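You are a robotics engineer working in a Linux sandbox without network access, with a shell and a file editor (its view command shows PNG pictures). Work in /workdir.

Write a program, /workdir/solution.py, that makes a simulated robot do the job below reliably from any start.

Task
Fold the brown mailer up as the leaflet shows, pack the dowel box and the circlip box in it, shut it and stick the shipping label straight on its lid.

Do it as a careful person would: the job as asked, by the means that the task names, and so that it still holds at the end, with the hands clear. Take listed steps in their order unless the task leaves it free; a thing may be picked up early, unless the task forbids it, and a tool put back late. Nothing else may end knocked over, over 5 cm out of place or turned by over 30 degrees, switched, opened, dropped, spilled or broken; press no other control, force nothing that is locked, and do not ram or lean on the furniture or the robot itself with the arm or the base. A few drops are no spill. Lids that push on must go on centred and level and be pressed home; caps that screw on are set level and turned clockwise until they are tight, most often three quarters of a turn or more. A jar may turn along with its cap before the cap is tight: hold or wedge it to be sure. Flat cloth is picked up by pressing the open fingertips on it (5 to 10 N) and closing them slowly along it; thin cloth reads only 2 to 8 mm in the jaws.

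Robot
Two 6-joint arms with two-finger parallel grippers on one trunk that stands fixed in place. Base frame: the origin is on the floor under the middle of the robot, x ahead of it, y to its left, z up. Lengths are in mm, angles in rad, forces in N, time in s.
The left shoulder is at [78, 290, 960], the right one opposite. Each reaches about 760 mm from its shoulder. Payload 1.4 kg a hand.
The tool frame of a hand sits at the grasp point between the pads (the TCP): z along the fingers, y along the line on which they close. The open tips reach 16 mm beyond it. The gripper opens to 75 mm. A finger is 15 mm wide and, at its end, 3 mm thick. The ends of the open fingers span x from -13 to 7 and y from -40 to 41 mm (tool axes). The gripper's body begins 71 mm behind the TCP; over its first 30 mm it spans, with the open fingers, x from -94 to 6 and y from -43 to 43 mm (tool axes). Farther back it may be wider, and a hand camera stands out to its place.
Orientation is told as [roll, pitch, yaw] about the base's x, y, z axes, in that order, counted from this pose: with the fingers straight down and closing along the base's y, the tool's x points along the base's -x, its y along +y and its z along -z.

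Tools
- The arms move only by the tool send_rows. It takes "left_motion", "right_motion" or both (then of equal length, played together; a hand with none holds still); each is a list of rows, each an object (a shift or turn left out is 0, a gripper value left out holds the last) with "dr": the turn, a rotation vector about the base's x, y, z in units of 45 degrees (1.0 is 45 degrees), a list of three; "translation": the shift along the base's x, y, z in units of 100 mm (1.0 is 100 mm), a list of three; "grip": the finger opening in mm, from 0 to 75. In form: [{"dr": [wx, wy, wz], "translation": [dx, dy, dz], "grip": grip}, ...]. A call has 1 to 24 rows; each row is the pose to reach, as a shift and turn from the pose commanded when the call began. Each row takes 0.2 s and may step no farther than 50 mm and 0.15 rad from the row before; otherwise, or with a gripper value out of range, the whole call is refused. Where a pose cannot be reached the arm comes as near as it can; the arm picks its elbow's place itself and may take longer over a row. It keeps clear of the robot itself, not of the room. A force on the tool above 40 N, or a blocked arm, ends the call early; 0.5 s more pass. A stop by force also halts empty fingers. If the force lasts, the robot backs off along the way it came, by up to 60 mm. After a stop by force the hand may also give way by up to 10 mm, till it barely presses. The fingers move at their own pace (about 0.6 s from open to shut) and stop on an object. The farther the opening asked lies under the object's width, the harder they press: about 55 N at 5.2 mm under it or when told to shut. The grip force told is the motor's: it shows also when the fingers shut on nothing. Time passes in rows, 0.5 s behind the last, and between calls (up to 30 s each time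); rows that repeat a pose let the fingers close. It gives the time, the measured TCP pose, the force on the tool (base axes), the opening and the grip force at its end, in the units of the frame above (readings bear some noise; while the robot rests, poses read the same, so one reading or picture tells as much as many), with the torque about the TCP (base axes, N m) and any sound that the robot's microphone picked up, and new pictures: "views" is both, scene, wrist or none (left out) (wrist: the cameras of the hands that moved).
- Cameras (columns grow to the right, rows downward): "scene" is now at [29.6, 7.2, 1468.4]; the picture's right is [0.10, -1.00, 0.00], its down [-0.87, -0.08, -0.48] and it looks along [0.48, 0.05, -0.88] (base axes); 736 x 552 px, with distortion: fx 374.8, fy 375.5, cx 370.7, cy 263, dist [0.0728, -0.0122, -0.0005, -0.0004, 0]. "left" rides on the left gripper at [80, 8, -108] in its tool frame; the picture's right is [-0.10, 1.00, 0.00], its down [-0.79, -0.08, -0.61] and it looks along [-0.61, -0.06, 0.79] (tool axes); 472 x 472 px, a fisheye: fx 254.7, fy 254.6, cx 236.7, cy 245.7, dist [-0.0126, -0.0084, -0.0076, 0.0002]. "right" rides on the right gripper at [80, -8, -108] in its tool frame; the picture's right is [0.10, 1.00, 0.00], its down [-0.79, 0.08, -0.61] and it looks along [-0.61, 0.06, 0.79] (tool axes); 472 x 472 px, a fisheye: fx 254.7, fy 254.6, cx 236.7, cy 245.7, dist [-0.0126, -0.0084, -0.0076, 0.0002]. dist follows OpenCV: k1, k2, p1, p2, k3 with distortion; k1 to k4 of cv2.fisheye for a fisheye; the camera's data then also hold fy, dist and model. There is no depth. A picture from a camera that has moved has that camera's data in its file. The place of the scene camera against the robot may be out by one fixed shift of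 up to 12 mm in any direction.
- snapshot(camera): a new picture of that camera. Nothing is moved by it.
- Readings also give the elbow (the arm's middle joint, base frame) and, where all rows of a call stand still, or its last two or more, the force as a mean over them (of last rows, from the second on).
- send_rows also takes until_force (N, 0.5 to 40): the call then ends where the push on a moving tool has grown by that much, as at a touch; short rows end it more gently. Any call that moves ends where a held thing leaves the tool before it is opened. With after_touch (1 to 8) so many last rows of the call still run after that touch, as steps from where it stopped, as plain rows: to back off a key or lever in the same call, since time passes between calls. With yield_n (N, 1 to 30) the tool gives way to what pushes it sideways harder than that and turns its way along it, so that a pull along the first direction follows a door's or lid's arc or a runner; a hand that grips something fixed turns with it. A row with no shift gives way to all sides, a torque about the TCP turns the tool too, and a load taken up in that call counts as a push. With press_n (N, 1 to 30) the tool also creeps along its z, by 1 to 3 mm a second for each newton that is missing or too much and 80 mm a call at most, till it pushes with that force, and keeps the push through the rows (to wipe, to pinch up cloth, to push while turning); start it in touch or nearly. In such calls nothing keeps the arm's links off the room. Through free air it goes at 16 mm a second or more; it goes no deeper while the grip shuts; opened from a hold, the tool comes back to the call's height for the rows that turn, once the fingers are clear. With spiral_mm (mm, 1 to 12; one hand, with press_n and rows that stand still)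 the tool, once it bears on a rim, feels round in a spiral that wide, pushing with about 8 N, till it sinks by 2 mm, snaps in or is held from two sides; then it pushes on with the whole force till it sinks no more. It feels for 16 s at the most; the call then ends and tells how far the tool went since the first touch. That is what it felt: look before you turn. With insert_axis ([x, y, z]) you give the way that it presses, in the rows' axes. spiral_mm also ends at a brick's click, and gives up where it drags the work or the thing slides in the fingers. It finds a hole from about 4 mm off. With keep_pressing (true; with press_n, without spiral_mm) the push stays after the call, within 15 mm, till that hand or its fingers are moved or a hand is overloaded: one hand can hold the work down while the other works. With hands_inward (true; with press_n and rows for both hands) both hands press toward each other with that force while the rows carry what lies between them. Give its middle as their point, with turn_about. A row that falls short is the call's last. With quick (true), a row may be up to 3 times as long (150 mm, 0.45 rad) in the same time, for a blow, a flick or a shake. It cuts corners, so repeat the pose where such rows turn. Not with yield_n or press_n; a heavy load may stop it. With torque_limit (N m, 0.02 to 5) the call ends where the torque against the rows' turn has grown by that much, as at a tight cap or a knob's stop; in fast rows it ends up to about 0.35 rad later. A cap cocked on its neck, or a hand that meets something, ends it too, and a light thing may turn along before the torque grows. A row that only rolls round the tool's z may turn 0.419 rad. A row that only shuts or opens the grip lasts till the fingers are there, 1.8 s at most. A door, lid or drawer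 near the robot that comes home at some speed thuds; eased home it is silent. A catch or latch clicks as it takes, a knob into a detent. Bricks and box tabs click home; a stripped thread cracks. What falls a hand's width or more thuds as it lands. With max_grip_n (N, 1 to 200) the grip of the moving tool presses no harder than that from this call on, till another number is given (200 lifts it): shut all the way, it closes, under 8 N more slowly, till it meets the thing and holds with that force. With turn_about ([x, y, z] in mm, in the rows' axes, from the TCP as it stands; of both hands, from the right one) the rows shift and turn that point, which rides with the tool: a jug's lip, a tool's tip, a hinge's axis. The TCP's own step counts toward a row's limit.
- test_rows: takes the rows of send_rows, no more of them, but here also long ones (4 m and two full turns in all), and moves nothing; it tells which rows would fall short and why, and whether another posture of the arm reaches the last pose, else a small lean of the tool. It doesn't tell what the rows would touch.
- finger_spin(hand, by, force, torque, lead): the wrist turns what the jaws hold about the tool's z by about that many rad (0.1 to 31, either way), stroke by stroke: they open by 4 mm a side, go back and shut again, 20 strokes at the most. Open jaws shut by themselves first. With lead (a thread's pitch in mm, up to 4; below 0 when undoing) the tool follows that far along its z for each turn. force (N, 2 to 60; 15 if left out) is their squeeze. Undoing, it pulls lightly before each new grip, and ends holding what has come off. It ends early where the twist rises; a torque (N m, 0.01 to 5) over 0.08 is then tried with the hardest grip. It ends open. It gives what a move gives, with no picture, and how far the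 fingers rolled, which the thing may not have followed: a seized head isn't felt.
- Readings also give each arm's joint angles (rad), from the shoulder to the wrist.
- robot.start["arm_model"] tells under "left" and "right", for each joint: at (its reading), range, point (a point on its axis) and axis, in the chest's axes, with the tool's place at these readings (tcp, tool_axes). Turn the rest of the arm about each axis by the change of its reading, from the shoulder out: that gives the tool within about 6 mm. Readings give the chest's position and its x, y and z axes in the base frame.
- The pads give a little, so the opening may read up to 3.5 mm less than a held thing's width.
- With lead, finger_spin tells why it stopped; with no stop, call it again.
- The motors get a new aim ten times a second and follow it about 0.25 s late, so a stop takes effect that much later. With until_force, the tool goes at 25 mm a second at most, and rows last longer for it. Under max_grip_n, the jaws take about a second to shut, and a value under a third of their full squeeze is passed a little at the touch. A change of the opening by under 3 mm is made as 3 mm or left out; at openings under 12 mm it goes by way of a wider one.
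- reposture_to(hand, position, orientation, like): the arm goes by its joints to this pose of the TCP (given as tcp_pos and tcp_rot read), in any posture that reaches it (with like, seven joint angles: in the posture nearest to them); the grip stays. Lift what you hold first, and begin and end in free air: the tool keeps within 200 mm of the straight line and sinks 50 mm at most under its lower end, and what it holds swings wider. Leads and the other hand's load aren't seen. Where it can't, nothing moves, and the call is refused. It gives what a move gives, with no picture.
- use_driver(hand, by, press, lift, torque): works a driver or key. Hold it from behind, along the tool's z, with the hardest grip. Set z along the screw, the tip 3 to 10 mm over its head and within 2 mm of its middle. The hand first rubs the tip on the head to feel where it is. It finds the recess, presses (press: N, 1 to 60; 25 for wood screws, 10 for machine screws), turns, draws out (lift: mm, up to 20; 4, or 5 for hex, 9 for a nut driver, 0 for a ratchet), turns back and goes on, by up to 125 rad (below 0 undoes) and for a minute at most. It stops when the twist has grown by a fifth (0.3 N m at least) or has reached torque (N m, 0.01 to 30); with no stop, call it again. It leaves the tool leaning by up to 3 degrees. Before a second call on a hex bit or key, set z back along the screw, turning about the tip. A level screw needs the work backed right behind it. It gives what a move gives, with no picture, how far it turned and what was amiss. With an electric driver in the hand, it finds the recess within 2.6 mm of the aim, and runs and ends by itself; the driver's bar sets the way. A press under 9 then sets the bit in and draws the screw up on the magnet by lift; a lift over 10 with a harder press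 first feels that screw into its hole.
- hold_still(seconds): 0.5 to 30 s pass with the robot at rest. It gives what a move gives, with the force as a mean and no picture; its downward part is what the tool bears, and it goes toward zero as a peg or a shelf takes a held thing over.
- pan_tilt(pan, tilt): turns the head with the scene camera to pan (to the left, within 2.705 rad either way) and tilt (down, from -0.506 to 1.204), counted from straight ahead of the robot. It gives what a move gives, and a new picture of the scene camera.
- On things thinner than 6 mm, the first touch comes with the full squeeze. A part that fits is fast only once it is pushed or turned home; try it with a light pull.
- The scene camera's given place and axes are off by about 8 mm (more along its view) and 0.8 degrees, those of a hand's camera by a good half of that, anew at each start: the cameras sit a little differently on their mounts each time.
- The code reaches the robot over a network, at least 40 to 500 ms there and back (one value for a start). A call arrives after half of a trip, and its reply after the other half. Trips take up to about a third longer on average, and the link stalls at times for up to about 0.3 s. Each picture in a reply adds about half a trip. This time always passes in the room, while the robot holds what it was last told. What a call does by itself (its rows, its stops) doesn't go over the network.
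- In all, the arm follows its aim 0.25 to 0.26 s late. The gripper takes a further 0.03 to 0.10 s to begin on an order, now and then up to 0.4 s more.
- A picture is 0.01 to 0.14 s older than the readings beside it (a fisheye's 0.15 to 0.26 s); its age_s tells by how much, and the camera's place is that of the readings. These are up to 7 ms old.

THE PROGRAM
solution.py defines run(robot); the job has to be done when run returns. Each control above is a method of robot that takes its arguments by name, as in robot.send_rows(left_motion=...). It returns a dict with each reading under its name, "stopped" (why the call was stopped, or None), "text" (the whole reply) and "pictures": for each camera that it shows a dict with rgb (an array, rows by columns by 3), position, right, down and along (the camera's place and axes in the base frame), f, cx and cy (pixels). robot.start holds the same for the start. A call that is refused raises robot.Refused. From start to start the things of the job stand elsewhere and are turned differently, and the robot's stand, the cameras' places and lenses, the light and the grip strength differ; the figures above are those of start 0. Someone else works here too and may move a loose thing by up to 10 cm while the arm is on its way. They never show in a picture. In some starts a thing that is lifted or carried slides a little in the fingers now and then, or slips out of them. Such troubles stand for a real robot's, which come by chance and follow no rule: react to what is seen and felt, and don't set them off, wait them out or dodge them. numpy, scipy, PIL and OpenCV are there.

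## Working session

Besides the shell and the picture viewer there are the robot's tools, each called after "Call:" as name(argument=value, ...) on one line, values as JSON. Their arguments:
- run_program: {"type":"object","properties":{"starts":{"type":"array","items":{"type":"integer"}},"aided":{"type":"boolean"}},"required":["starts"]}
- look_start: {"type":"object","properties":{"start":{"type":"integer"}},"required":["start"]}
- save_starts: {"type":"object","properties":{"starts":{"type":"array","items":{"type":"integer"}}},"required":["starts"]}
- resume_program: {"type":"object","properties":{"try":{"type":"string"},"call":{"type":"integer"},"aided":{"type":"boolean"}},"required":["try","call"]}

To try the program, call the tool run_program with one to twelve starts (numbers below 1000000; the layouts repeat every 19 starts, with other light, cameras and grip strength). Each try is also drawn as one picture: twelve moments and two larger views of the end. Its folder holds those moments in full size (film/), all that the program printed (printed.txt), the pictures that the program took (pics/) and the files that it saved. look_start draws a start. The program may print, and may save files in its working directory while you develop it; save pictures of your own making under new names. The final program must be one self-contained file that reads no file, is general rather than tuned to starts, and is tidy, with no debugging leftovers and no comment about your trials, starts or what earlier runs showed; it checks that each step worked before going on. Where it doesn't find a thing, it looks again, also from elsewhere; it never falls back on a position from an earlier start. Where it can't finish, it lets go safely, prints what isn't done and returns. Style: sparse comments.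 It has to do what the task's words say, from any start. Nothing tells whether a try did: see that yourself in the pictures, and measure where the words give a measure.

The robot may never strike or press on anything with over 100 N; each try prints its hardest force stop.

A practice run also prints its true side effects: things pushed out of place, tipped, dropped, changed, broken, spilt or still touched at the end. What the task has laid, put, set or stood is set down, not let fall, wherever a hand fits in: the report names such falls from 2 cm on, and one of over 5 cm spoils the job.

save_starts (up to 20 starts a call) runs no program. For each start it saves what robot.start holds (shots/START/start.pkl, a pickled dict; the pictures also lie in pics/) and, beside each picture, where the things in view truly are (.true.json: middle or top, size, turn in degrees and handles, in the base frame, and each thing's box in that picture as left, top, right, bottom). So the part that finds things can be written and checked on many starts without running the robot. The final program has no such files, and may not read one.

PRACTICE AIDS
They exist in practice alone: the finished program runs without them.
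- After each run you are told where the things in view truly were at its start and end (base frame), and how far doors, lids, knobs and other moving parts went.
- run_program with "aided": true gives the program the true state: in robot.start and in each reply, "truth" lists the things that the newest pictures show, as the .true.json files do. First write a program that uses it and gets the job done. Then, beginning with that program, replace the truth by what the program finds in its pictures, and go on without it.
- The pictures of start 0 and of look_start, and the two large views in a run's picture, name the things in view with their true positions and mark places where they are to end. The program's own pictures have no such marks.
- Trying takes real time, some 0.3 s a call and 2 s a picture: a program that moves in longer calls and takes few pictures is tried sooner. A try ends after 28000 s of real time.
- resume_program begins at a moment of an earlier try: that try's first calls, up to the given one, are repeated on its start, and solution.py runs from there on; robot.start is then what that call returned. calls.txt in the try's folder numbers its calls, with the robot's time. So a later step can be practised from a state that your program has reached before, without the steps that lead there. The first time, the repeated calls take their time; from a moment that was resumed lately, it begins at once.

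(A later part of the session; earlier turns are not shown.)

View /workdir/runs/122_start183/film.png

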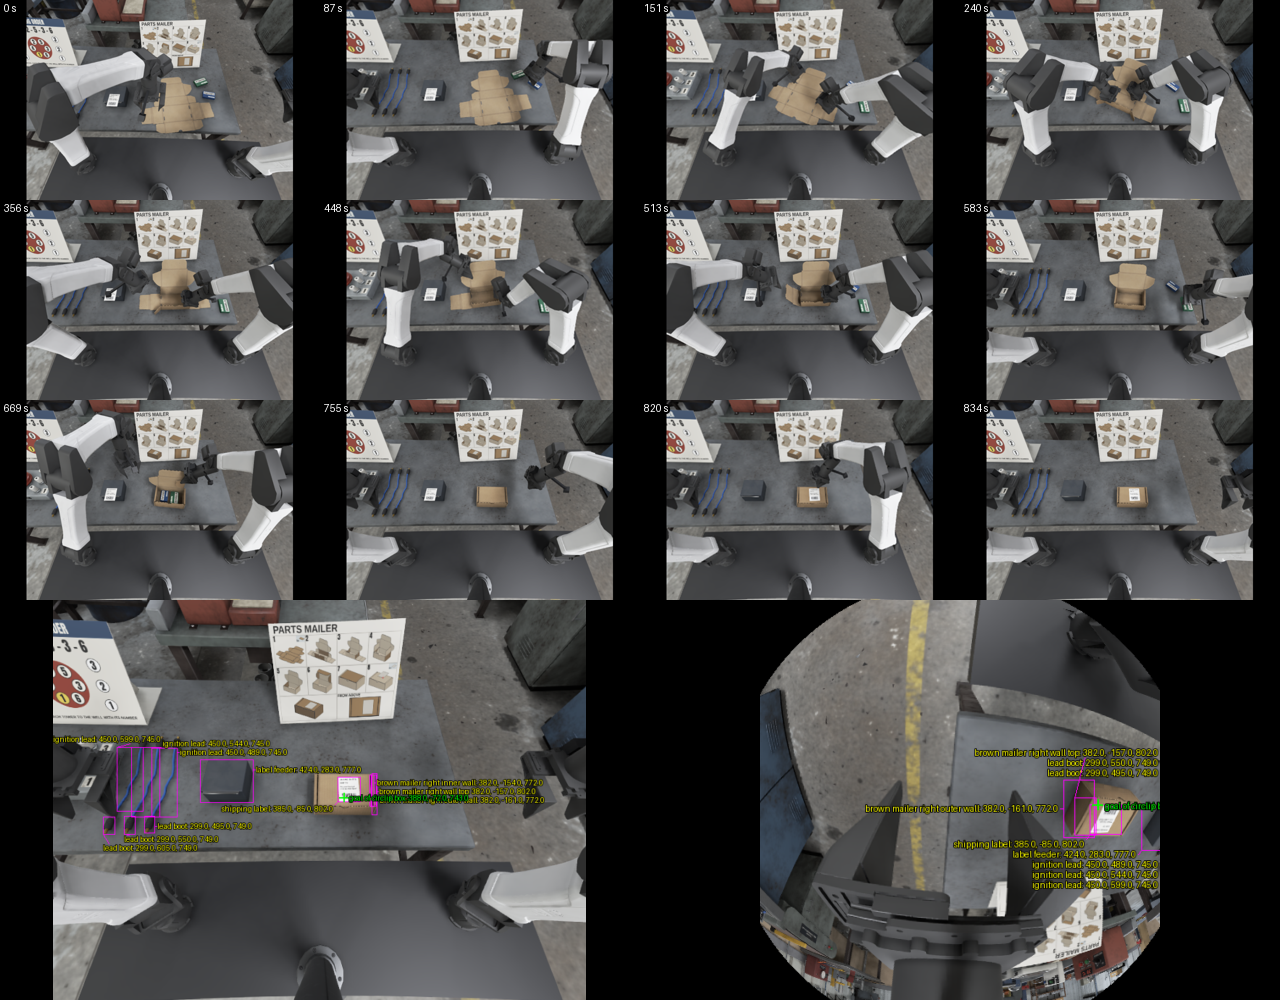

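```bash
cd /workdir && ls runs/122_start183 runs/122_start183/film
```

```text
runs/122_start183:
calls.txt
film
film.png
pics
printed.txt
solution.py

runs/122_start183/film:
00_0s.png
01_87s.png
02_151s.png
03_240s.png
04_356s.png
05_448s.png
06_513s.png
07_583s.png
08_669s.png
09_755s.png
10_820s.png
11_834s.png
```

```bash
cd /workdir && python - <<'E'
import ast,re,collections
src=open('solution.py').read()
t=ast.parse(src)
names=collections.Counter(re.findall(r'[A-Za-z_][A-Za-z_0-9]*',src))
defs=set()
for n in ast.walk(t):
    if isinstance(n,(ast.FunctionDef,ast.ClassDef)): defs.add(n.name)
    if isinstance(n,ast.Name) and isinstance(n.ctx,ast.Store): defs.add(n.id)
    if isinstance(n,ast.Attribute) and isinstance(n.ctx,ast.Store): defs.add(n.attr)
    if isinstance(n,ast.arg): defs.add(n.arg)
print([d for d in defs if names[d]==1])
E
sed -n 708,900p solution.py
```

```text
['run']
# ---------------------------------------------------------------- motion

TIP = vec(7, 0, 16)        # the corner of the shut fingertips on the camera's side
TCP = vec(0, 0, 0)


class Way:
    """Puts the tool's point `at` on `point`, with that opening, exerting that force there and that couple.

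    The hand gets there in rows of at most `pace` mm.
    """

    def __init__(self, point, turn, at=TIP, grip=None, force=(0, 0, 0), pace=30, couple=(0, 0, 0)):
        self.point, self.force, self.grip, self.pace = vec(*point), vec(*force), grip, pace
        self.pose = frame(turn, point) @ shift(*-vec(*at))
        self.moment = np.cross(self.point - self.pose[:3, 3], self.force) + couple

    def but(self, by=(0, 0, 0), **changes):
        at = apply(inverse(self.pose), self.point)
        values = {'grip': self.grip, 'force': self.force, 'pace': self.pace, **changes}
        return Way(self.point + by, self.pose[:3, :3], at, **values)

    def placed(self, T, side=RIGHT):
        """This way in the room, mirrored for the left hand."""
        way, mirror = copy(self), T @ np.diag([side, 1, 1, 1])
        way.pose = mirror @ self.pose @ np.diag([1, side, 1, 1])
        way.point = apply(mirror, self.point)
        way.force, way.moment = mirror[:3, :3] @ self.force, side * mirror[:3, :3] @ self.moment
        return way

    def against(self, other, share):
        """Also bears a share of the other hand's force, of which the table takes the downward part."""
        way, load = copy(self), share * np.maximum(other.force, (-np.inf, -np.inf, 0))
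        way.force = self.force - load
        way.moment = self.moment - np.cross(other.point - self.pose[:3, 3], load)
        return way


def pushing(ways, force):
    """The ways with that force added along their course."""
    course = np.gradient([way.point for way in ways], axis=0)
    return [way.but(force=way.force + force * d / max(np.linalg.norm(d), 0.5)) for way, d in zip(ways, course)]


def passage(arm, start, end, height):
    """Ways from a pose to a way: up to a height, across with the wrist turning as its joints allow, down."""
    a, b = (shift(0, 0, max(height - apply(T, TIP)[2], 0)) @ T for T in (start, end.pose))
    qa, qb = arm.solve(a), arm.solve(b)
    ways = [Way(apply(a, TIP) * (1 - t) + apply(b, TIP) * t, arm.forward(qa * (1 - t) + qb * t)[:3, :3], pace=45)
            for t in np.linspace(0, 1, int(abs(qb - qa).max() / 0.4) + 2)]
    for way in ways[1:]:
        way.grip = end.grip
    return ways + [end]


def rows_needed(poses, pace, turn=0.138):
    steps = [difference(a, b) for a, b in zip(poses, poses[1:])]
    return int(max(max(np.linalg.norm(d[:3]) / pace, np.linalg.norm(d[3:]) / turn) for d in steps)) + 1


def opening(before, after, t):
    """An opening on the way, in steps that are long enough for the gripper to make them as they are."""
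    if before is None or after is None:
        return after
    steps = max(abs(after - before) // 4, 1)
    return before + (after - before) * round(t * steps) / steps


class Body:
    """Moves the hands along ways, while a hand that holds the work keeps pressing on it."""

    def __init__(self, robot):
        self.robot, self.reply = robot, robot.start
        self.arms = {side: Arm(side) for side in SIDES}
        self.aims = {side: arm.read_pose(self.reply) for side, arm in self.arms.items()}
        self.holds, self.adrift = {}, set()
        self.clicks = 0

    def call(self, control, **arguments):
        self.reply = {**self.reply, 'pictures': {}, **getattr(self.robot, control)(**arguments)}
        self.clicks += self.reply['text'].count('click')
        return self.reply

    def reading(self, side, name):
        return np.array(self.reply[f'{self.arms[side].name}_{name}'], float)

    def gap(self, side):
        return float(self.reading(side, 'finger_gap'))

    def pose(self, side):
        return self.arms[side].true_pose(self.arms[side].joints(self.reply))

    def lag(self, side, way):
        """How far the way's point on the tool is from its place."""
        return apply(self.pose(side) @ inverse(way.pose), way.point) - way.point

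    def move(self, paths, wait=0, share=0.7):
        """Plays paths of equal length (side -> ways), then stands still for so many rows."""
        leader = next(iter(paths.values()))
        for side, hold in self.holds.items():
            paths = {side: [hold.against(way, share) for way in leader], **paths}
        goals = [{side: (self.arms[side].command(way.pose, way.force, way.moment), way.grip, way.pace)
                  for side, way in zip(paths, ways)} for ways in zip(*paths.values())]
        goals += goals[-1:] * wait
        slips = bumps = 0
        while goals:
            rows, ends = self.rows_to(goals, 0.5 if bumps else 1)
            done, reply = self.send(rows[:24])
            stop = reply['stopped']
            if stop and 'left the tool' in reply['text'] and slips < 5:
                slips += 1
            elif stop and not bumps:
                bumps += 1
            elif stop:
                raise Stopped(f'a hand was stopped: {stop}')
            elif done < min(len(rows), 24):
                done = min(end for end in ends if end >= done)
            goals = goals[sum(end <= done for end in ends):]

    def rows_to(self, goals, speed):
        """Rows (side -> pose, grip) through the goals, and how many of them lead to each goal."""
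        rows, ends, before = [], [], {side: (self.aims[side], None, 0) for side in goals[0]}
        for goal in goals:
            count = max(rows_needed([before[side][0], T], pace * speed) for side, (T, _, pace) in goal.items())
            for count in range(count, 3 * count + 1):
                poses = {side: [before[side][0], *(self.arms[side].within(blend(before[side][0], T, t))
                                                   for t in np.arange(1, count + 1) / count)]
                         for side, (T, _, _) in goal.items()}
                if max(rows_needed(path, 48, 0.146) for path in poses.values()) == 1:
                    break
            for i in range(1, count + 1):
                rows.append({side: (poses[side][i], opening(before[side][1], grip, i / count))
                             for side, (_, grip, _) in goal.items()})
            ends.append(len(rows))
            before = goal
        return rows, ends

    def send(self, rows):
        """Gives the number of rows that were played, and the reply."""
        motions = {}
        for side in rows[0]:
            motion = motions[self.arms[side].name + '_motion'] = []
            for T, grip in (row[side] for row in rows):
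                d = difference(self.aims[side], T)
                motion.append({'translation': (d[:3] / 100).tolist(), 'dr': (d[3:] / (np.pi / 4)).tolist(),
                               **({} if grip is None else {'grip': float(np.clip(grip, 0, 75))})})
        reply = self.call('send_rows', **motions)
        stopped = re.search(r'stopped in row (\d+)', reply['text'])
        short = dict(re.findall(r'(left|right) hand out of reach\D*(\d+)', reply['text']))
        done = int(stopped.group(1)) - 1 if stopped else min(map(int, short.values()), default=len(rows))
        for side, arm in self.arms.items():
            if reply['stopped'] or arm.name in short:
                self.aims[side] = arm.read_pose(reply)
                self.adrift.add(side)
            elif side in rows[0]:
                self.aims[side] = rows[done - 1][side][0]
            if arm.name in short and not reply['stopped'] or f'{arm.name} hand): the arm was blocked' in reply['text']:
                self.settle(side)
        return done, reply

    def settle(self, side):
        """After a stop the commanded pose is known only roughly; this makes it the pose at which the hand stands."""
        pose = self.arms[side].read_pose(self.reply)
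        position, turn, joints = (self.reading(side, name).tolist() for name in ('tcp_pos', 'tcp_rot', 'joint angles'))
        with suppress(self.robot.Refused):
            self.call('reposture_to', hand=self.arms[side].name, position=position, orientation=turn, like=joints)
            self.aims[side] = pose
            self.adrift.discard(side)

    def travel(self, ends, height=TABLE + 110):
        """Takes free hands to their ways (side -> way) through the air."""
        for side in self.adrift.intersection(ends):
            self.settle(side)
        paths = {side: passage(self.arms[side], self.pose(side), end, height) for side, end in ends.items()}
        count = max(map(len, paths.values()))
        self.move({side: path[:-1] + path[-2:-1] * (count - len(path)) + path[-1:] for side, path in paths.items()})

    def press(self, side, way):
        """Lands on the way's point and presses down with its force; gives the way that does so."""
        part = way.but(force=0.55 * way.force, pace=12)
        self.move({side: [way.but(-2 * UP, force=TCP, pace=5), part]}, wait=1)
        arm = self.arms[side]
        softness = (arm.jacobian(arm.joints(self.reply))[2] ** 2 / STIFFNESS).sum() / 1000
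        excess = self.reading(side, 'force')[2] + part.force[2]
        way = way.but(UP * np.clip(excess * softness, -8, 8), pace=15)
        self.move({side: [way]}, wait=1)
        return way

    def dwell(self, seconds):
        self.call('hold_still', seconds=seconds)


# ---------------------------------------------------------------- paths in the mailer's frame
```

```bash
cd /workdir && sed -n 1826,1928p solution.py
```

```text
            near = (abs(offset(self.mailer.place, goal)) < (20, 20, 7)).all()
            if near and (abs(offset(before, self.mailer.place)) < (3, 3, 1)).all():
                break
        else:
            raise Unfinished('the mailer could not be brought within reach')
        self.calibrate(LOOKS[1:3], [self.view()])

    def hook(self, side, hook):
        """Tells whether the pad got under the flap's edge."""
        self.travel(side, hook.above, 95)
        self.move(side, hook.land)
        self.move(side, hook.pick)
        if self.lag(side, hook.pick[-1]) @ hook.out > -14:
            self.move(side, hook.walk)
            if self.lag(side, hook.walk[-1]) @ hook.out > -14:
                return True
        self.move(side, [hook.above.but(30 * UP)])
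        return False

    def raise_front(self):
        side = self.first
        for _ in range(7):
            before = self.mailer.place
            self.rest(side)
            if -side not in self.body.holds:
                self.press(-side, PRESS_BACK)
            self.look({'back': 3})
            if abs(offset(before, self.mailer.place)).max() > 25:
                self.release(-side)
                self.drag_blank()
            elif self.hook(side, FRONT_HOOK):
                self.move(side, TIP_FLOOR, wait=1)
                if self.pinch(side, PINCH_FRONT):
                    break
        else:
            raise Unfinished('the front wall could not be lifted')
        self.release(-side)
        self.move(-side, CLEAR_OF_BACK)
        self.move(side, LOWER_FLOOR, wait=1)
        self.fold({'front': 89, 'back': 42})
        self.look({'back': 8})
        self.press(-side, PRESS_FLOOR, 120)
        self.move(side, FRONT_OVER, wait=2)
        self.body.dwell(6)
        self.move(side, FRONT_BACK)
        self.fold({'front': 89, ('front ear', RIGHT): -42, ('front ear', LEFT): -42})
        self.look({'back': 5})
        if self.pinch(side, REGRIP_FRONT):
            self.hold_front(side, 88)
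            self.hand_over(side)
        else:
            self.move(side, leave_front(88))
            self.take_front(side, 88)

    def crease_back(self, side):
        """Where the wall stalls on its way over, it is taken up again and pulled forward harder."""
        ways = BACK_OVER
        for pull in (4, 8, 11):
            self.move(side, ways, wait=1)
            if self.lag(side, ways[-1])[1] < 12:
                break
            ways = [BACK_OVER[2], *(way.but(force=way.force - (0, pull, 0)) for way in BACK_OVER[3:-1]), BACK_OVER[-1]]
        self.body.dwell(6)
        self.move(side, BACK_BACK)

    def raise_back(self):
        side = -self.first
        self.carry(back_stage(self.first), 88)
        raised = {'back': 82, 'lid': -30, **{('back ear', end): -13 for end in SIDES}}
        for _ in range(3):
            far, near, *pinch = reach_for_wing(self.mailer.folds['back'], self.mailer.folds['lid'])
            self.travel(side, far, 120)
            self.move(side, [near], wait=1)
            if self.pinch(side, pinch):
                self.crease_back(side)
            else:
                self.move(side, [near, far])
            self.rest(side)
            self.look({'back': 8, 'lid': 8}, choices=[raised, {**dict.fromkeys(raised, 0), 'back': 42}])
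            if self.mailer.folds['back'] > 68:
                return
        raise Unfinished('the back wall could not be raised')

    def fold_ear(self, side, ear):
        end = EARS[ear]
        for _ in range(3):
            near, push, leave = ear_paths(end, self.mailer.folds['back' if end > 0 else 'front'])
            self.travel(side, near[0])
            self.move(side, near[1:] + push, wait=1)
            self.body.dwell(3)
            self.move(side, leave)
            self.rest(side)
            self.look({'back': 8, 'lid': 6}, choices=[{(ear, side): angle} for angle in range(90, -50, -15)])
            if self.mailer.folds[ear, side] > 65:
                return
        raise Unfinished(f'a {ear} could not be folded in')

    def fold_ears(self):
        self.carry(ear_stage(), 88)
        for side in (-self.first, self.first):
            if side in self.body.holds:
                self.take_front(-side, 88)
            for ear in EARS:
```

Call:
run_program(starts=[192,193,194,195,196,197,198,199,203,209,210,214])

```text
start 192: the program ran to its end; ended at 763 s after 366 calls; force stops 0; side effects: none; picture: runs/123_start192/film.png
truly, at the start (base frame, mm): brown mailer middle [426.0, -30.0, 741.0], turned -83.0 degrees; dowel box middle [580.0, -194.0, 748.0], turned 133.0 degrees; brown mailer inside top [430.0, -30.0, 743.0], turned -83.0 degrees; circlip box middle [374.0, -335.0, 749.0], turned -161.0 degrees; shipping label middle [502.0, 404.0, 815.0], turned -96.0 degrees; brown mailer right front ear middle [357.0, -149.0, 741.0], turned to -0.0 degrees (shut 90.0, open 0.0); brown mailer left front ear middle [329.0, 67.0, 741.0], turned to -0.0 degrees (shut 90.0, open 0.0); brown mailer right wall top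 middle [446.0, -182.0, 741.0], turned to 0.0 degrees (shut 90.0, open 0.0); brown mailer right outer wall middle [441.0, -148.0, 741.0], turned to -0.0 degrees (shut 90.0, open 0.0); brown mailer left wall top middle [406.0, 121.0, 741.0], turned to 0.0 degrees (shut 90.0, open 0.0); brown mailer left inner wall middle [401.0, 154.0, 741.0], turned to 0.0 degrees (shut 90.0, open 0.0); brown mailer right inner wall middle [450.0, -215.0, 741.0], turned to 0.0 degrees (shut 90.0, open 0.0); brown mailer left outer wall middle [410.0, 88.0, 741.0], turned to -0.0 degrees (shut 90.0, open 0.0); brown mailer front wall middle [342.0, -41.0, 741.0], turned to 0.0 degrees (shut 90.0, open 0.0); brown mailer right back ear middle [522.0, -127.0, 741.0], turned to 0.0 degrees (shut 90.0, open 0.0); brown mailer left back ear middle [494.0, 88.0, 741.0], turned to 0.0 degrees (shut 90.0, open 0.0)
truly, at the end (base frame, mm): brown mailer middle [388.0, -9.0, 741.0], turned -92.0 degrees; brown mailer inside top [392.0, -9.0, 743.0], turned -92.0 degrees; shipping label middle [390.0, -25.0, 802.0], turned -92.0 degrees; lead boot middle [349.0, 545.0, 749.0], turned -90.0 degrees; lead boot middle [349.0, 600.0, 749.0], turned -90.0 degrees; lead boot middle [349.0, 655.0, 749.0], turned -90.0 degrees; ignition lead middle [500.0, 539.0, 745.0]; label feeder middle [545.0, 399.0, 777.0], turned -96.0 degrees; ignition lead middle [500.0, 594.0, 745.0]; brown mailer right wall top middle [385.0, -94.0, 803.0], turned to 85.2 degrees (shut 90.0, open 0.0); brown mailer right front ear middle [354.0, -93.0, 771.0], turned to 89.5 degrees (shut 90.0, open 0.0); ignition lead middle [500.0, 649.0, 745.0]; brown mailer right outer wall middle [385.0, -98.0, 772.0], turned to 89.6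 degrees (shut 90.0, open 0.0); brown mailer right inner wall middle [385.0, -90.0, 773.0], turned to 94.1 degrees (shut 90.0, open 0.0); brown mailer right lid wing middle [386.0, -81.0, 778.0], turned to 103.2 degrees (shut 90.0, open 0.0)
truly, parts that move: brown mailer right front ear turns from 90 (shut) to 0 (open) degrees: -0 at the start, -75.2 to 156.2 on the way, 89.5 at the end; brown mailer left front ear turns from 90 (shut) to 0 (open) degrees: -0 at the start, -75.2 to 155.9 on the way, 89.5 at the end; brown mailer right wall top turns from 90 (shut) to 0 (open) degrees: 0 at the start, 0 to 98.8 on the way, 85.2 at the end; brown mailer right outer wall turns from 90 (shut) to 0 (open) degrees: -0 at the start, -0 to 90.5 on the way, 89.6 at the end; brown mailer left wall top turns from 90 (shut) to 0 (open) degrees: 0 at the start, 0 to 97.9 on the way, 92.3 at the end; brown mailer left inner wall turns from 90 (shut) to 0 (open) degrees: 0 at the start, -1.3 to 110.1 on the way, 87.1 at the end; brown mailer right inner wall turns from 90 (shut) to 0 (open) degrees: 0 at the start, -1.5 to 108.9 on the way, 94.1 at the end; brown mailer left outer wall turns from 90 (shut) to 0 (open) degrees: -0 at the start, -0 to 90.4 on the way, 89.6 at the end
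The mailer is folded, packed, shut and labelled.

start 193: the program ran to its end; ended at 775 s after 380 calls; force stops 0; side effects: none; picture: runs/123_start193/film.png
truly, at the start (base frame, mm): brown mailer middle [405.0, -4.0, 741.0], turned 164.0 degrees; dowel box middle [577.0, -271.0, 748.0], turned -169.0 degrees; brown mailer inside top [404.0, -8.0, 743.0], turned 164.0 degrees; circlip box middle [307.0, -302.0, 749.0], turned 154.0 degrees; shipping label middle [455.0, 355.0, 815.0], turned -127.0 degrees; brown mailer lid middle [358.0, -165.0, 741.0], turned to -0.0 degrees (shut 90.0, open 0.0); brown mailer tuck flap middle [336.0, -241.0, 741.0], turned to -0.0 degrees (shut 90.0, open 0.0); brown mailer right lid wing middle [263.0, -137.0, 741.0], turned to 0.0 degrees (shut 90.0, open 0.0); brown mailer left lid wing middle [454.0, -192.0, 741.0], turned to 0.0 degrees (shut 90.0, open 0.0); brown mailer back wall middle [381.0, -85.0, 741.0], turned to -0.0 degrees (shut 90.0, open 0.0); brown mailer right front ear middle [323.0, 106.0, 741.0], turned to -0.0 degrees (shut 90.0, open 0.0); brown mailer right outer wall middle [290.0, 29.0, 741.0], turned to -0.0 degrees (shut 90.0, open 0.0); brown mailer right back ear middle [277.0, -53.0, 741.0], turned to 0.0 degrees (shut 90.0, open 0.0); brown mailer right wall top middle [258.0, 39.0, 741.0], turned to 0.0 degrees (shut 90.0, open 0.0); brown mailer left back ear middle [486.0, -114.0, 741.0], turned to 0.0 degrees (shut 90.0, open 0.0); brown mailer right inner wall middle [226.0, 48.0, 741.0], turned to 0.0 degrees (shut 90.0, open 0.0)
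truly, at the end (base frame, mm): brown mailer middle [417.0, -7.0, 741.0], turned -87.0 degrees; brown mailer inside top [421.0, -6.0, 743.0], turned -87.0 degrees; circlip box middle [422.0, 28.0, 752.0], turned -176.0 degrees; shipping label middle [421.0, -21.0, 802.0], turned -85.0 degrees; lead boot middle [249.0, 495.0, 749.0], turned -90.0 degrees; lead boot middle [249.0, 550.0, 749.0], turned -90.0 degrees; lead boot middle [249.0, 605.0, 749.0], turned -90.0 degrees; ignition lead middle [400.0, 489.0, 745.0]; ignition lead middle [400.0, 544.0, 745.0]; ignition lead middle [400.0, 599.0, 745.0]; label feeder middle [489.0, 329.0, 777.0], turned -127.0 degrees; lead boot middle [551.0, 495.0, 749.0], turned -90.0 degrees; lead boot middle [551.0, 550.0, 749.0], turned -90.0 degrees; lead boot middle [551.0, 605.0, 749.0], turned -90.0 degrees; brown mailer right wall top middle [421.0, -92.0, 802.0], turned to 92.3 degrees (shut 90.0, open 0.0); brown mailer right front ear middle [391.0, -93.0, 771.0], turned to 89.5 degrees (shut 90.0, open 0.0)
truly, parts that move: brown mailer lid turns from 90 (shut) to 0 (open) degrees: -0 at the start, -56 to 91.5 on the way, 91.4 at the end; brown mailer tuck flap turns from 90 (shut) to 0 (open) degrees: -0 at the start, -0 to 115.4 on the way, 88.1 at the end; brown mailer right lid wing turns from 90 (shut) to 0 (open) degrees: 0 at the start, -1.5 to 172 on the way, 103.1 at the end; brown mailer left lid wing turns from 90 (shut) to 0 (open) degrees: 0 at the start, -1.5 to 172 on the way, 103.1 at the end; brown mailer back wall turns from 90 (shut) to 0 (open) degrees: -0 at the start, -0 to 148.8 on the way, 91.1 at the end; brown mailer right front ear turns from 90 (shut) to 0 (open) degrees: -0 at the start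, -74.7 to 157.5 on the way, 89.5 at the end; brown mailer right outer wall turns from 90 (shut) to 0 (open) degrees: -0 at the start, -0 to 90.4 on the way, 89.6 at the end; brown mailer right back ear turns from 90 (shut) to 0 (open) degrees: 0 at the start, -28.8 to 137.8 on the way, 89.5 at the end
The mailer is folded, packed, shut and labelled.

start 194: the program ran to its end; ended at 929 s after 366 calls; force stops 0; side effects: none; picture: runs/123_start194/film.png
truly, at the start (base frame, mm): brown mailer middle [354.0, -57.0, 741.0], turned -100.0 degrees; dowel box middle [518.0, -352.0, 748.0], turned -79.0 degrees; brown mailer inside top [358.0, -57.0, 743.0], turned -100.0 degrees; circlip box middle [320.0, -363.0, 749.0], turned -121.0 degrees; shipping label middle [444.0, 198.0, 815.0], turned -74.0 degrees; brown mailer left front ear middle [291.0, 65.0, 741.0], turned to -0.0 degrees (shut 90.0, open 0.0); brown mailer front wall middle [271.0, -42.0, 741.0], turned to 0.0 degrees (shut 90.0, open 0.0); brown mailer left outer wall middle [374.0, 60.0, 741.0], turned to -0.0 degrees (shut 90.0, open 0.0); brown mailer left wall top middle [380.0, 94.0, 741.0], turned to 0.0 degrees (shut 90.0, open 0.0); brown mailer left inner wall middle [386.0, 127.0, 741.0], turned to 0.0 degrees (shut 90.0, open 0.0); brown mailer right front ear middle [253.0, -149.0, 741.0], turned to -0.0 degrees (shut 90.0, open 0.0); brown mailer left back ear middle [454.0, 36.0, 741.0], turned to 0.0 degrees (shut 90.0, open 0.0); brown mailer back wall middle [437.0, -71.0, 741.0], turned to -0.0 degrees (shut 90.0, open 0.0); brown mailer right inner wall middle [321.0, -240.0, 741.0], turned to 0.0 degrees (shut 90.0, open 0.0); brown mailer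 right wall top middle [327.0, -207.0, 741.0], turned to 0.0 degrees (shut 90.0, open 0.0); brown mailer right outer wall middle [333.0, -174.0, 741.0], turned to -0.0 degrees (shut 90.0, open 0.0)
truly, at the end (base frame, mm): brown mailer middle [358.0, -63.0, 741.0], turned -90.0 degrees; brown mailer inside top [362.0, -63.0, 743.0], turned -90.0 degrees; circlip box middle [369.0, -30.0, 752.0], turned 1.0 degrees; shipping label middle [359.0, -84.0, 802.0], turned -90.0 degrees; lead boot middle [249.0, 445.0, 749.0], turned -90.0 degrees; lead boot middle [249.0, 500.0, 749.0], turned -90.0 degrees; lead boot middle [249.0, 555.0, 749.0], turned -90.0 degrees; ignition lead middle [400.0, 439.0, 745.0]; ignition lead middle [400.0, 494.0, 745.0]; ignition lead middle [400.0, 549.0, 745.0]; brown mailer right wall top middle [358.0, -148.0, 803.0], turned to 79.2 degrees (shut 90.0, open 0.0); brown mailer right front ear middle [327.0, -148.0, 771.0], turned to 89.5 degrees (shut 90.0, open 0.0); brown mailer right outer wall middle [358.0, -151.0, 772.0], turned to 89.6 degrees (shut 90.0, open 0.0); brown mailer right inner wall middle [358.0, -144.0, 774.0], turned to 100.1 degrees (shut 90.0, open 0.0); brown mailer right back ear middle [388.0, -148.0, 770.0], turned to 89.5 degrees (shut 90.0, open 0.0); lead boot middle [551.0, 445.0, 749.0], turned -90.0 degrees
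truly, parts that move: brown mailer left front ear turns from 90 (shut) to 0 (open) degrees: -0 at the start, -76.7 to 155.4 on the way, 89.5 at the end; brown mailer front wall turns from 90 (shut) to 0 (open) degrees: 0 at the start, 0 to 160.6 on the way, 89.3 at the end; brown mailer left outer wall turns from 90 (shut) to 0 (open) degrees: -0 at the start, -0 to 90.5 on the way, 89.6 at the end; brown mailer left wall top turns from 90 (shut) to 0 (open) degrees: 0 at the start, 0 to 98.7 on the way, 85.5 at the end; brown mailer left inner wall turns from 90 (shut) to 0 (open) degrees: 0 at the start, -0.4 to 105.8 on the way, 93.8 at the end; brown mailer right front ear turns from 90 (shut) to 0 (open) degrees: -0 at the start, -76.7 to 155 on the way, 89.5 at the end; brown mailer left back ear turns from 90 (shut) to 0 (open) degrees: 0 at the start, -24.9 to 155.3 on the way, 89.5 at the end; brown mailer back wall turns from 90 (shut) to 0 (open) degrees: -0 at the start, -0.1 to 147.2 on the way, 91.1 at the end
The mailer is folded, packed, shut and labelled.

start 195: the program ran to its end; ended at 999 s after 458 calls; force stops 1, the hardest at 40 N; side effects: none; picture: runs/123_start195/film.png
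truly, at the start (base frame, mm): brown mailer middle [460.0, 105.0, 741.0], turned -105.0 degrees; dowel box middle [629.0, -118.0, 748.0], turned -35.0 degrees; brown mailer inside top [463.0, 104.0, 743.0], turned -105.0 degrees; circlip box middle [600.0, -224.0, 749.0], turned -100.0 degrees; shipping label middle [566.0, 466.0, 815.0], turned -122.0 degrees; brown mailer right inner wall middle [410.0, -74.0, 741.0], turned to 0.0 degrees (shut 90.0, open 0.0); brown mailer right wall top middle [419.0, -42.0, 741.0], turned to 0.0 degrees (shut 90.0, open 0.0); brown mailer right front ear middle [351.0, 22.0, 741.0], turned to -0.0 degrees (shut 90.0, open 0.0); brown mailer right outer wall middle [428.0, -10.0, 741.0], turned to -0.0 degrees (shut 90.0, open 0.0); brown mailer right back ear middle [511.0, -22.0, 741.0], turned to 0.0 degrees (shut 90.0, open 0.0); brown mailer front wall middle [378.0, 128.0, 741.0], turned to 0.0 degrees (shut 90.0, open 0.0); brown mailer left front ear middle [408.0, 232.0, 741.0], turned to -0.0 degrees (shut 90.0, open 0.0); brown mailer left outer wall middle [491.0, 220.0, 741.0], turned to -0.0 degrees (shut 90.0, open 0.0); brown mailer right lid wing middle [595.0, -35.0, 741.0], turned to 0.0 degrees (shut 90.0, open 0.0); brown mailer back wall middle [541.0, 83.0, 741.0], turned to -0.0 degrees (shut 90.0, open 0.0); brown mailer left wall top middle [500.0, 253.0, 741.0], turned to 0.0 degrees (shut 90.0, open 0.0)
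truly, at the end (base frame, mm): brown mailer middle [418.0, -30.0, 741.0], turned -89.0 degrees; dowel box middle [427.0, -55.0, 751.0], turned 1.0 degrees; brown mailer inside top [422.0, -30.0, 743.0], turned -89.0 degrees; shipping label middle [423.0, -45.0, 802.0], turned -88.0 degrees; lead boot middle [399.0, 595.0, 749.0], turned -90.0 degrees; lead boot middle [399.0, 650.0, 749.0], turned -90.0 degrees; lead boot middle [399.0, 705.0, 749.0], turned -90.0 degrees; brown mailer right wall top middle [419.0, -116.0, 803.0], turned to 89.4 degrees (shut 90.0, open 0.0); brown mailer right front ear middle [389.0, -116.0, 771.0], turned to 89.5 degrees (shut 90.0, open 0.0); brown mailer right outer wall middle [419.0, -119.0, 772.0], turned to 89.5 degrees (shut 90.0, open 0.0); ignition lead middle [550.0, 589.0, 745.0]; label feeder middle [603.0, 443.0, 777.0], turned -122.0 degrees; brown mailer right inner wall middle [419.0, -112.0, 773.0], turned to 89.9 degrees (shut 90.0, open 0.0); brown mailer right lid wing middle [420.0, -103.0, 778.0], turned to 101.3 degrees (shut 90.0, open 0.0)
truly, parts that move: brown mailer right inner wall turns from 90 (shut) to 0 (open) degrees: 0 at the start, -2.8 to 113 on the way, 89.9 at the end; brown mailer right wall top turns from 90 (shut) to 0 (open) degrees: 0 at the start, 0 to 99 on the way, 89.4 at the end; brown mailer right front ear turns from 90 (shut) to 0 (open) degrees: -0 at the start, -76.1 to 157.3 on the way, 89.5 at the end; brown mailer right outer wall turns from 90 (shut) to 0 (open) degrees: -0 at the start, -0 to 90.5 on the way, 89.5 at the end; brown mailer right back ear turns from 90 (shut) to 0 (open) degrees: 0 at the start, -14 to 153.8 on the way, 89.5 at the end; brown mailer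 front wall turns from 90 (shut) to 0 (open) degrees: 0 at the start, -0.5 to 160.4 on the way, 89.3 at the end; brown mailer left front ear turns from 90 (shut) to 0 (open) degrees: -0 at the start, -76.1 to 153.5 on the way, 89.5 at the end; brown mailer left outer wall turns from 90 (shut) to 0 (open) degrees: -0 at the start, -0 to 90.4 on the way, 89.6 at the end
The mailer is folded, packed, shut and labelled.

start 196: the program ran to its end; ended at 901 s after 385 calls; force stops 0; side effects: none; picture: runs/123_start196/film.png
truly, at the start (base frame, mm): brown mailer middle [277.0, 10.0, 741.0], turned -81.0 degrees; dowel box middle [508.0, -240.0, 748.0], turned 139.0 degrees; brown mailer inside top [281.0, 11.0, 743.0], turned -81.0 degrees; circlip box middle [401.0, -318.0, 749.0], turned 117.0 degrees; shipping label middle [383.0, 297.0, 815.0], turned -53.0 degrees; brown mailer left outer wall middle [258.0, 128.0, 741.0], turned to -0.0 degrees (shut 90.0, open 0.0); brown mailer front wall middle [194.0, -3.0, 741.0], turned to -0.0 degrees (shut 90.0, open 0.0); brown mailer back wall middle [360.0, 24.0, 741.0], turned to -0.0 degrees (shut 90.0, open 0.0); brown mailer left front ear middle [177.0, 105.0, 741.0], turned to -0.0 degrees (shut 90.0, open 0.0); brown mailer left back ear middle [342.0, 131.0, 741.0], turned to 0.0 degrees (shut 90.0, open 0.0); brown mailer left wall top middle [253.0, 161.0, 741.0], turned to 0.0 degrees (shut 90.0, open 0.0); brown mailer left inner wall middle [247.0, 194.0, 741.0], turned to 0.0 degrees (shut 90.0, open 0.0); brown mailer right outer wall middle [295.0, -107.0, 741.0], turned to -0.0 degrees (shut 90.0, open 0.0); brown mailer right front ear middle [212.0, -110.0,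 741.0], turned to -0.0 degrees (shut 90.0, open 0.0); brown mailer right back ear middle [376.0, -84.0, 741.0], turned to 0.0 degrees (shut 90.0, open 0.0); brown mailer lid middle [442.0, 37.0, 741.0], turned to -0.0 degrees (shut 90.0, open 0.0)
truly, at the end (base frame, mm): brown mailer middle [379.0, -54.0, 741.0], turned -92.0 degrees; brown mailer inside top [383.0, -55.0, 743.0], turned -92.0 degrees; circlip box middle [390.0, -22.0, 752.0], turned 178.0 degrees; shipping label middle [383.0, -79.0, 802.0], turned -95.0 degrees; lead boot middle [249.0, 495.0, 749.0], turned -90.0 degrees; lead boot middle [249.0, 550.0, 749.0], turned -90.0 degrees; lead boot middle [249.0, 605.0, 749.0], turned -90.0 degrees; ignition lead middle [400.0, 489.0, 745.0]; label feeder middle [417.0, 323.0, 777.0], turned -53.0 degrees; ignition lead middle [400.0, 544.0, 745.0]; ignition lead middle [400.0, 599.0, 745.0]; brown mailer right wall top middle [376.0, -140.0, 802.0], turned to 92.4 degrees (shut 90.0, open 0.0); brown mailer right front ear middle [346.0, -139.0, 771.0], turned to 89.5 degrees (shut 90.0, open 0.0); brown mailer right outer wall middle [376.0, -143.0, 772.0], turned to 89.6 degrees (shut 90.0, open 0.0); brown mailer right inner wall middle [376.0, -136.0, 772.0], turned to 86.9 degrees (shut 90.0, open 0.0); brown mailer right lid wing middle [378.0, -126.0, 778.0], turned to 103.1 degrees (shut 90.0, open 0.0)
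truly, parts that move: brown mailer left outer wall turns from 90 (shut) to 0 (open) degrees: -0 at the start, -0 to 90.5 on the way, 89.5 at the end; brown mailer front wall turns from 90 (shut) to 0 (open) degrees: -0 at the start, -0 to 160.2 on the way, 89.4 at the end; brown mailer back wall turns from 90 (shut) to 0 (open) degrees: -0 at the start, -0 to 148.6 on the way, 91.1 at the end; brown mailer left front ear turns from 90 (shut) to 0 (open) degrees: -0 at the start, -75.5 to 155.3 on the way, 89.5 at the end; brown mailer left back ear turns from 90 (shut) to 0 (open) degrees: 0 at the start, -28 to 154.3 on the way, 89.5 at the end; brown mailer left wall top turns from 90 (shut) to 0 (open) degrees: 0 at the start, 0 to 98.9 on the way, 90.9 at the end; brown mailer left inner wall turns from 90 (shut) to 0 (open) degrees: 0 at the start, 0 to 108.1 on the way, 88.4 at the end; brown mailer right outer wall turns from 90 (shut) to 0 (open) degrees: -0 at the start, -0 to 90.4 on the way, 89.6 at the end
The mailer is folded, packed, shut and labelled.

start 197: the program ran to its end; ended at 891 s after 334 calls; force stops 1, the hardest at 40 N; side effects: none; picture: runs/123_start197/film.png
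truly, at the start (base frame, mm): brown mailer middle [445.0, -102.0, 741.0], turned -71.0 degrees; dowel box middle [648.0, -342.0, 748.0], turned 105.0 degrees; brown mailer inside top [448.0, -100.0, 743.0], turned -71.0 degrees; circlip box middle [553.0, -357.0, 749.0], turned -104.0 degrees; shipping label middle [648.0, 209.0, 815.0], turned -105.0 degrees; brown mailer left inner wall middle [383.0, 74.0, 741.0], turned to 0.0 degrees (shut 90.0, open 0.0); brown mailer left wall top middle [394.0, 43.0, 741.0], turned to 0.0 degrees (shut 90.0, open 0.0); brown mailer left outer wall middle [405.0, 11.0, 741.0], turned to -0.0 degrees (shut 90.0, open 0.0); brown mailer left front ear middle [330.0, -27.0, 741.0], turned to -0.0 degrees (shut 90.0, open 0.0); brown mailer left back ear middle [487.0, 28.0, 741.0], turned to 0.0 degrees (shut 90.0, open 0.0); brown mailer right front ear middle [402.0, -232.0, 741.0], turned to -0.0 degrees (shut 90.0, open 0.0); brown mailer front wall middle [365.0, -129.0, 741.0], turned to 0.0 degrees (shut 90.0, open 0.0); brown mailer right outer wall middle [484.0, -214.0, 741.0], turned to -0.0 degrees (shut 90.0, open 0.0); brown mailer right wall top middle [495.0, -246.0, 741.0], turned to 0.0 degrees (shut 90.0, open 0.0); brown mailer right inner wall middle [506.0, -277.0, 741.0], turned to 0.0 degrees (shut 90.0, open 0.0); brown mailer left lid wing middle [570.0, 47.0, 741.0], turned to 0.0 degrees (shut 90.0, open 0.0)
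truly, at the end (base frame, mm): brown mailer middle [428.0, -15.0, 741.0], turned -91.0 degrees; brown mailer inside top [432.0, -15.0, 743.0], turned -91.0 degrees; shipping label middle [429.0, -38.0, 802.0], turned -91.0 degrees; lead boot middle [399.0, 495.0, 749.0], turned -90.0 degrees; lead boot middle [399.0, 550.0, 749.0], turned -90.0 degrees; lead boot middle [399.0, 605.0, 749.0], turned -90.0 degrees; ignition lead middle [550.0, 489.0, 745.0]; ignition lead middle [550.0, 544.0, 745.0]; brown mailer right wall top middle [427.0, -100.0, 802.0], turned to 91.5 degrees (shut 90.0, open 0.0); brown mailer right front ear middle [396.0, -99.0, 771.0], turned to 89.5 degrees (shut 90.0, open 0.0); ignition lead middle [550.0, 599.0, 745.0]; brown mailer right outer wall middle [427.0, -103.0, 772.0], turned to 89.6 degrees (shut 90.0, open 0.0)
truly, parts that move: brown mailer left inner wall turns from 90 (shut) to 0 (open) degrees: 0 at the start, -2.9 to 110.6 on the way, 89.7 at the end; brown mailer left wall top turns from 90 (shut) to 0 (open) degrees: 0 at the start, 0 to 95.8 on the way, 89.7 at the end; brown mailer left outer wall turns from 90 (shut) to 0 (open) degrees: -0 at the start, -0 to 90.4 on the way, 89.5 at the end; brown mailer left front ear turns from 90 (shut) to 0 (open) degrees: -0 at the start, -74.6 to 153.8 on the way, 89.5 at the end; brown mailer left back ear turns from 90 (shut) to 0 (open) degrees: 0 at the start, -29.6 to 131.6 on the way, 89.5 at the end; brown mailer right front ear turns from 90 (shut) to 0 (open) degrees: -0 at the start, -74.6 to 153.8 on the way, 89.5 at the end; brown mailer front wall turns from 90 (shut) to 0 (open) degrees: 0 at the start, 0 to 159.9 on the way, 89.3 at the end; brown mailer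 right outer wall turns from 90 (shut) to 0 (open) degrees: -0 at the start, -0 to 90.5 on the way, 89.6 at the end
The mailer is folded, packed, shut and labelled.

start 198: the program ran to its end; ended at 783 s after 370 calls; force stops 1, the hardest at 40 N; side effects: none; picture: runs/123_start198/film.png
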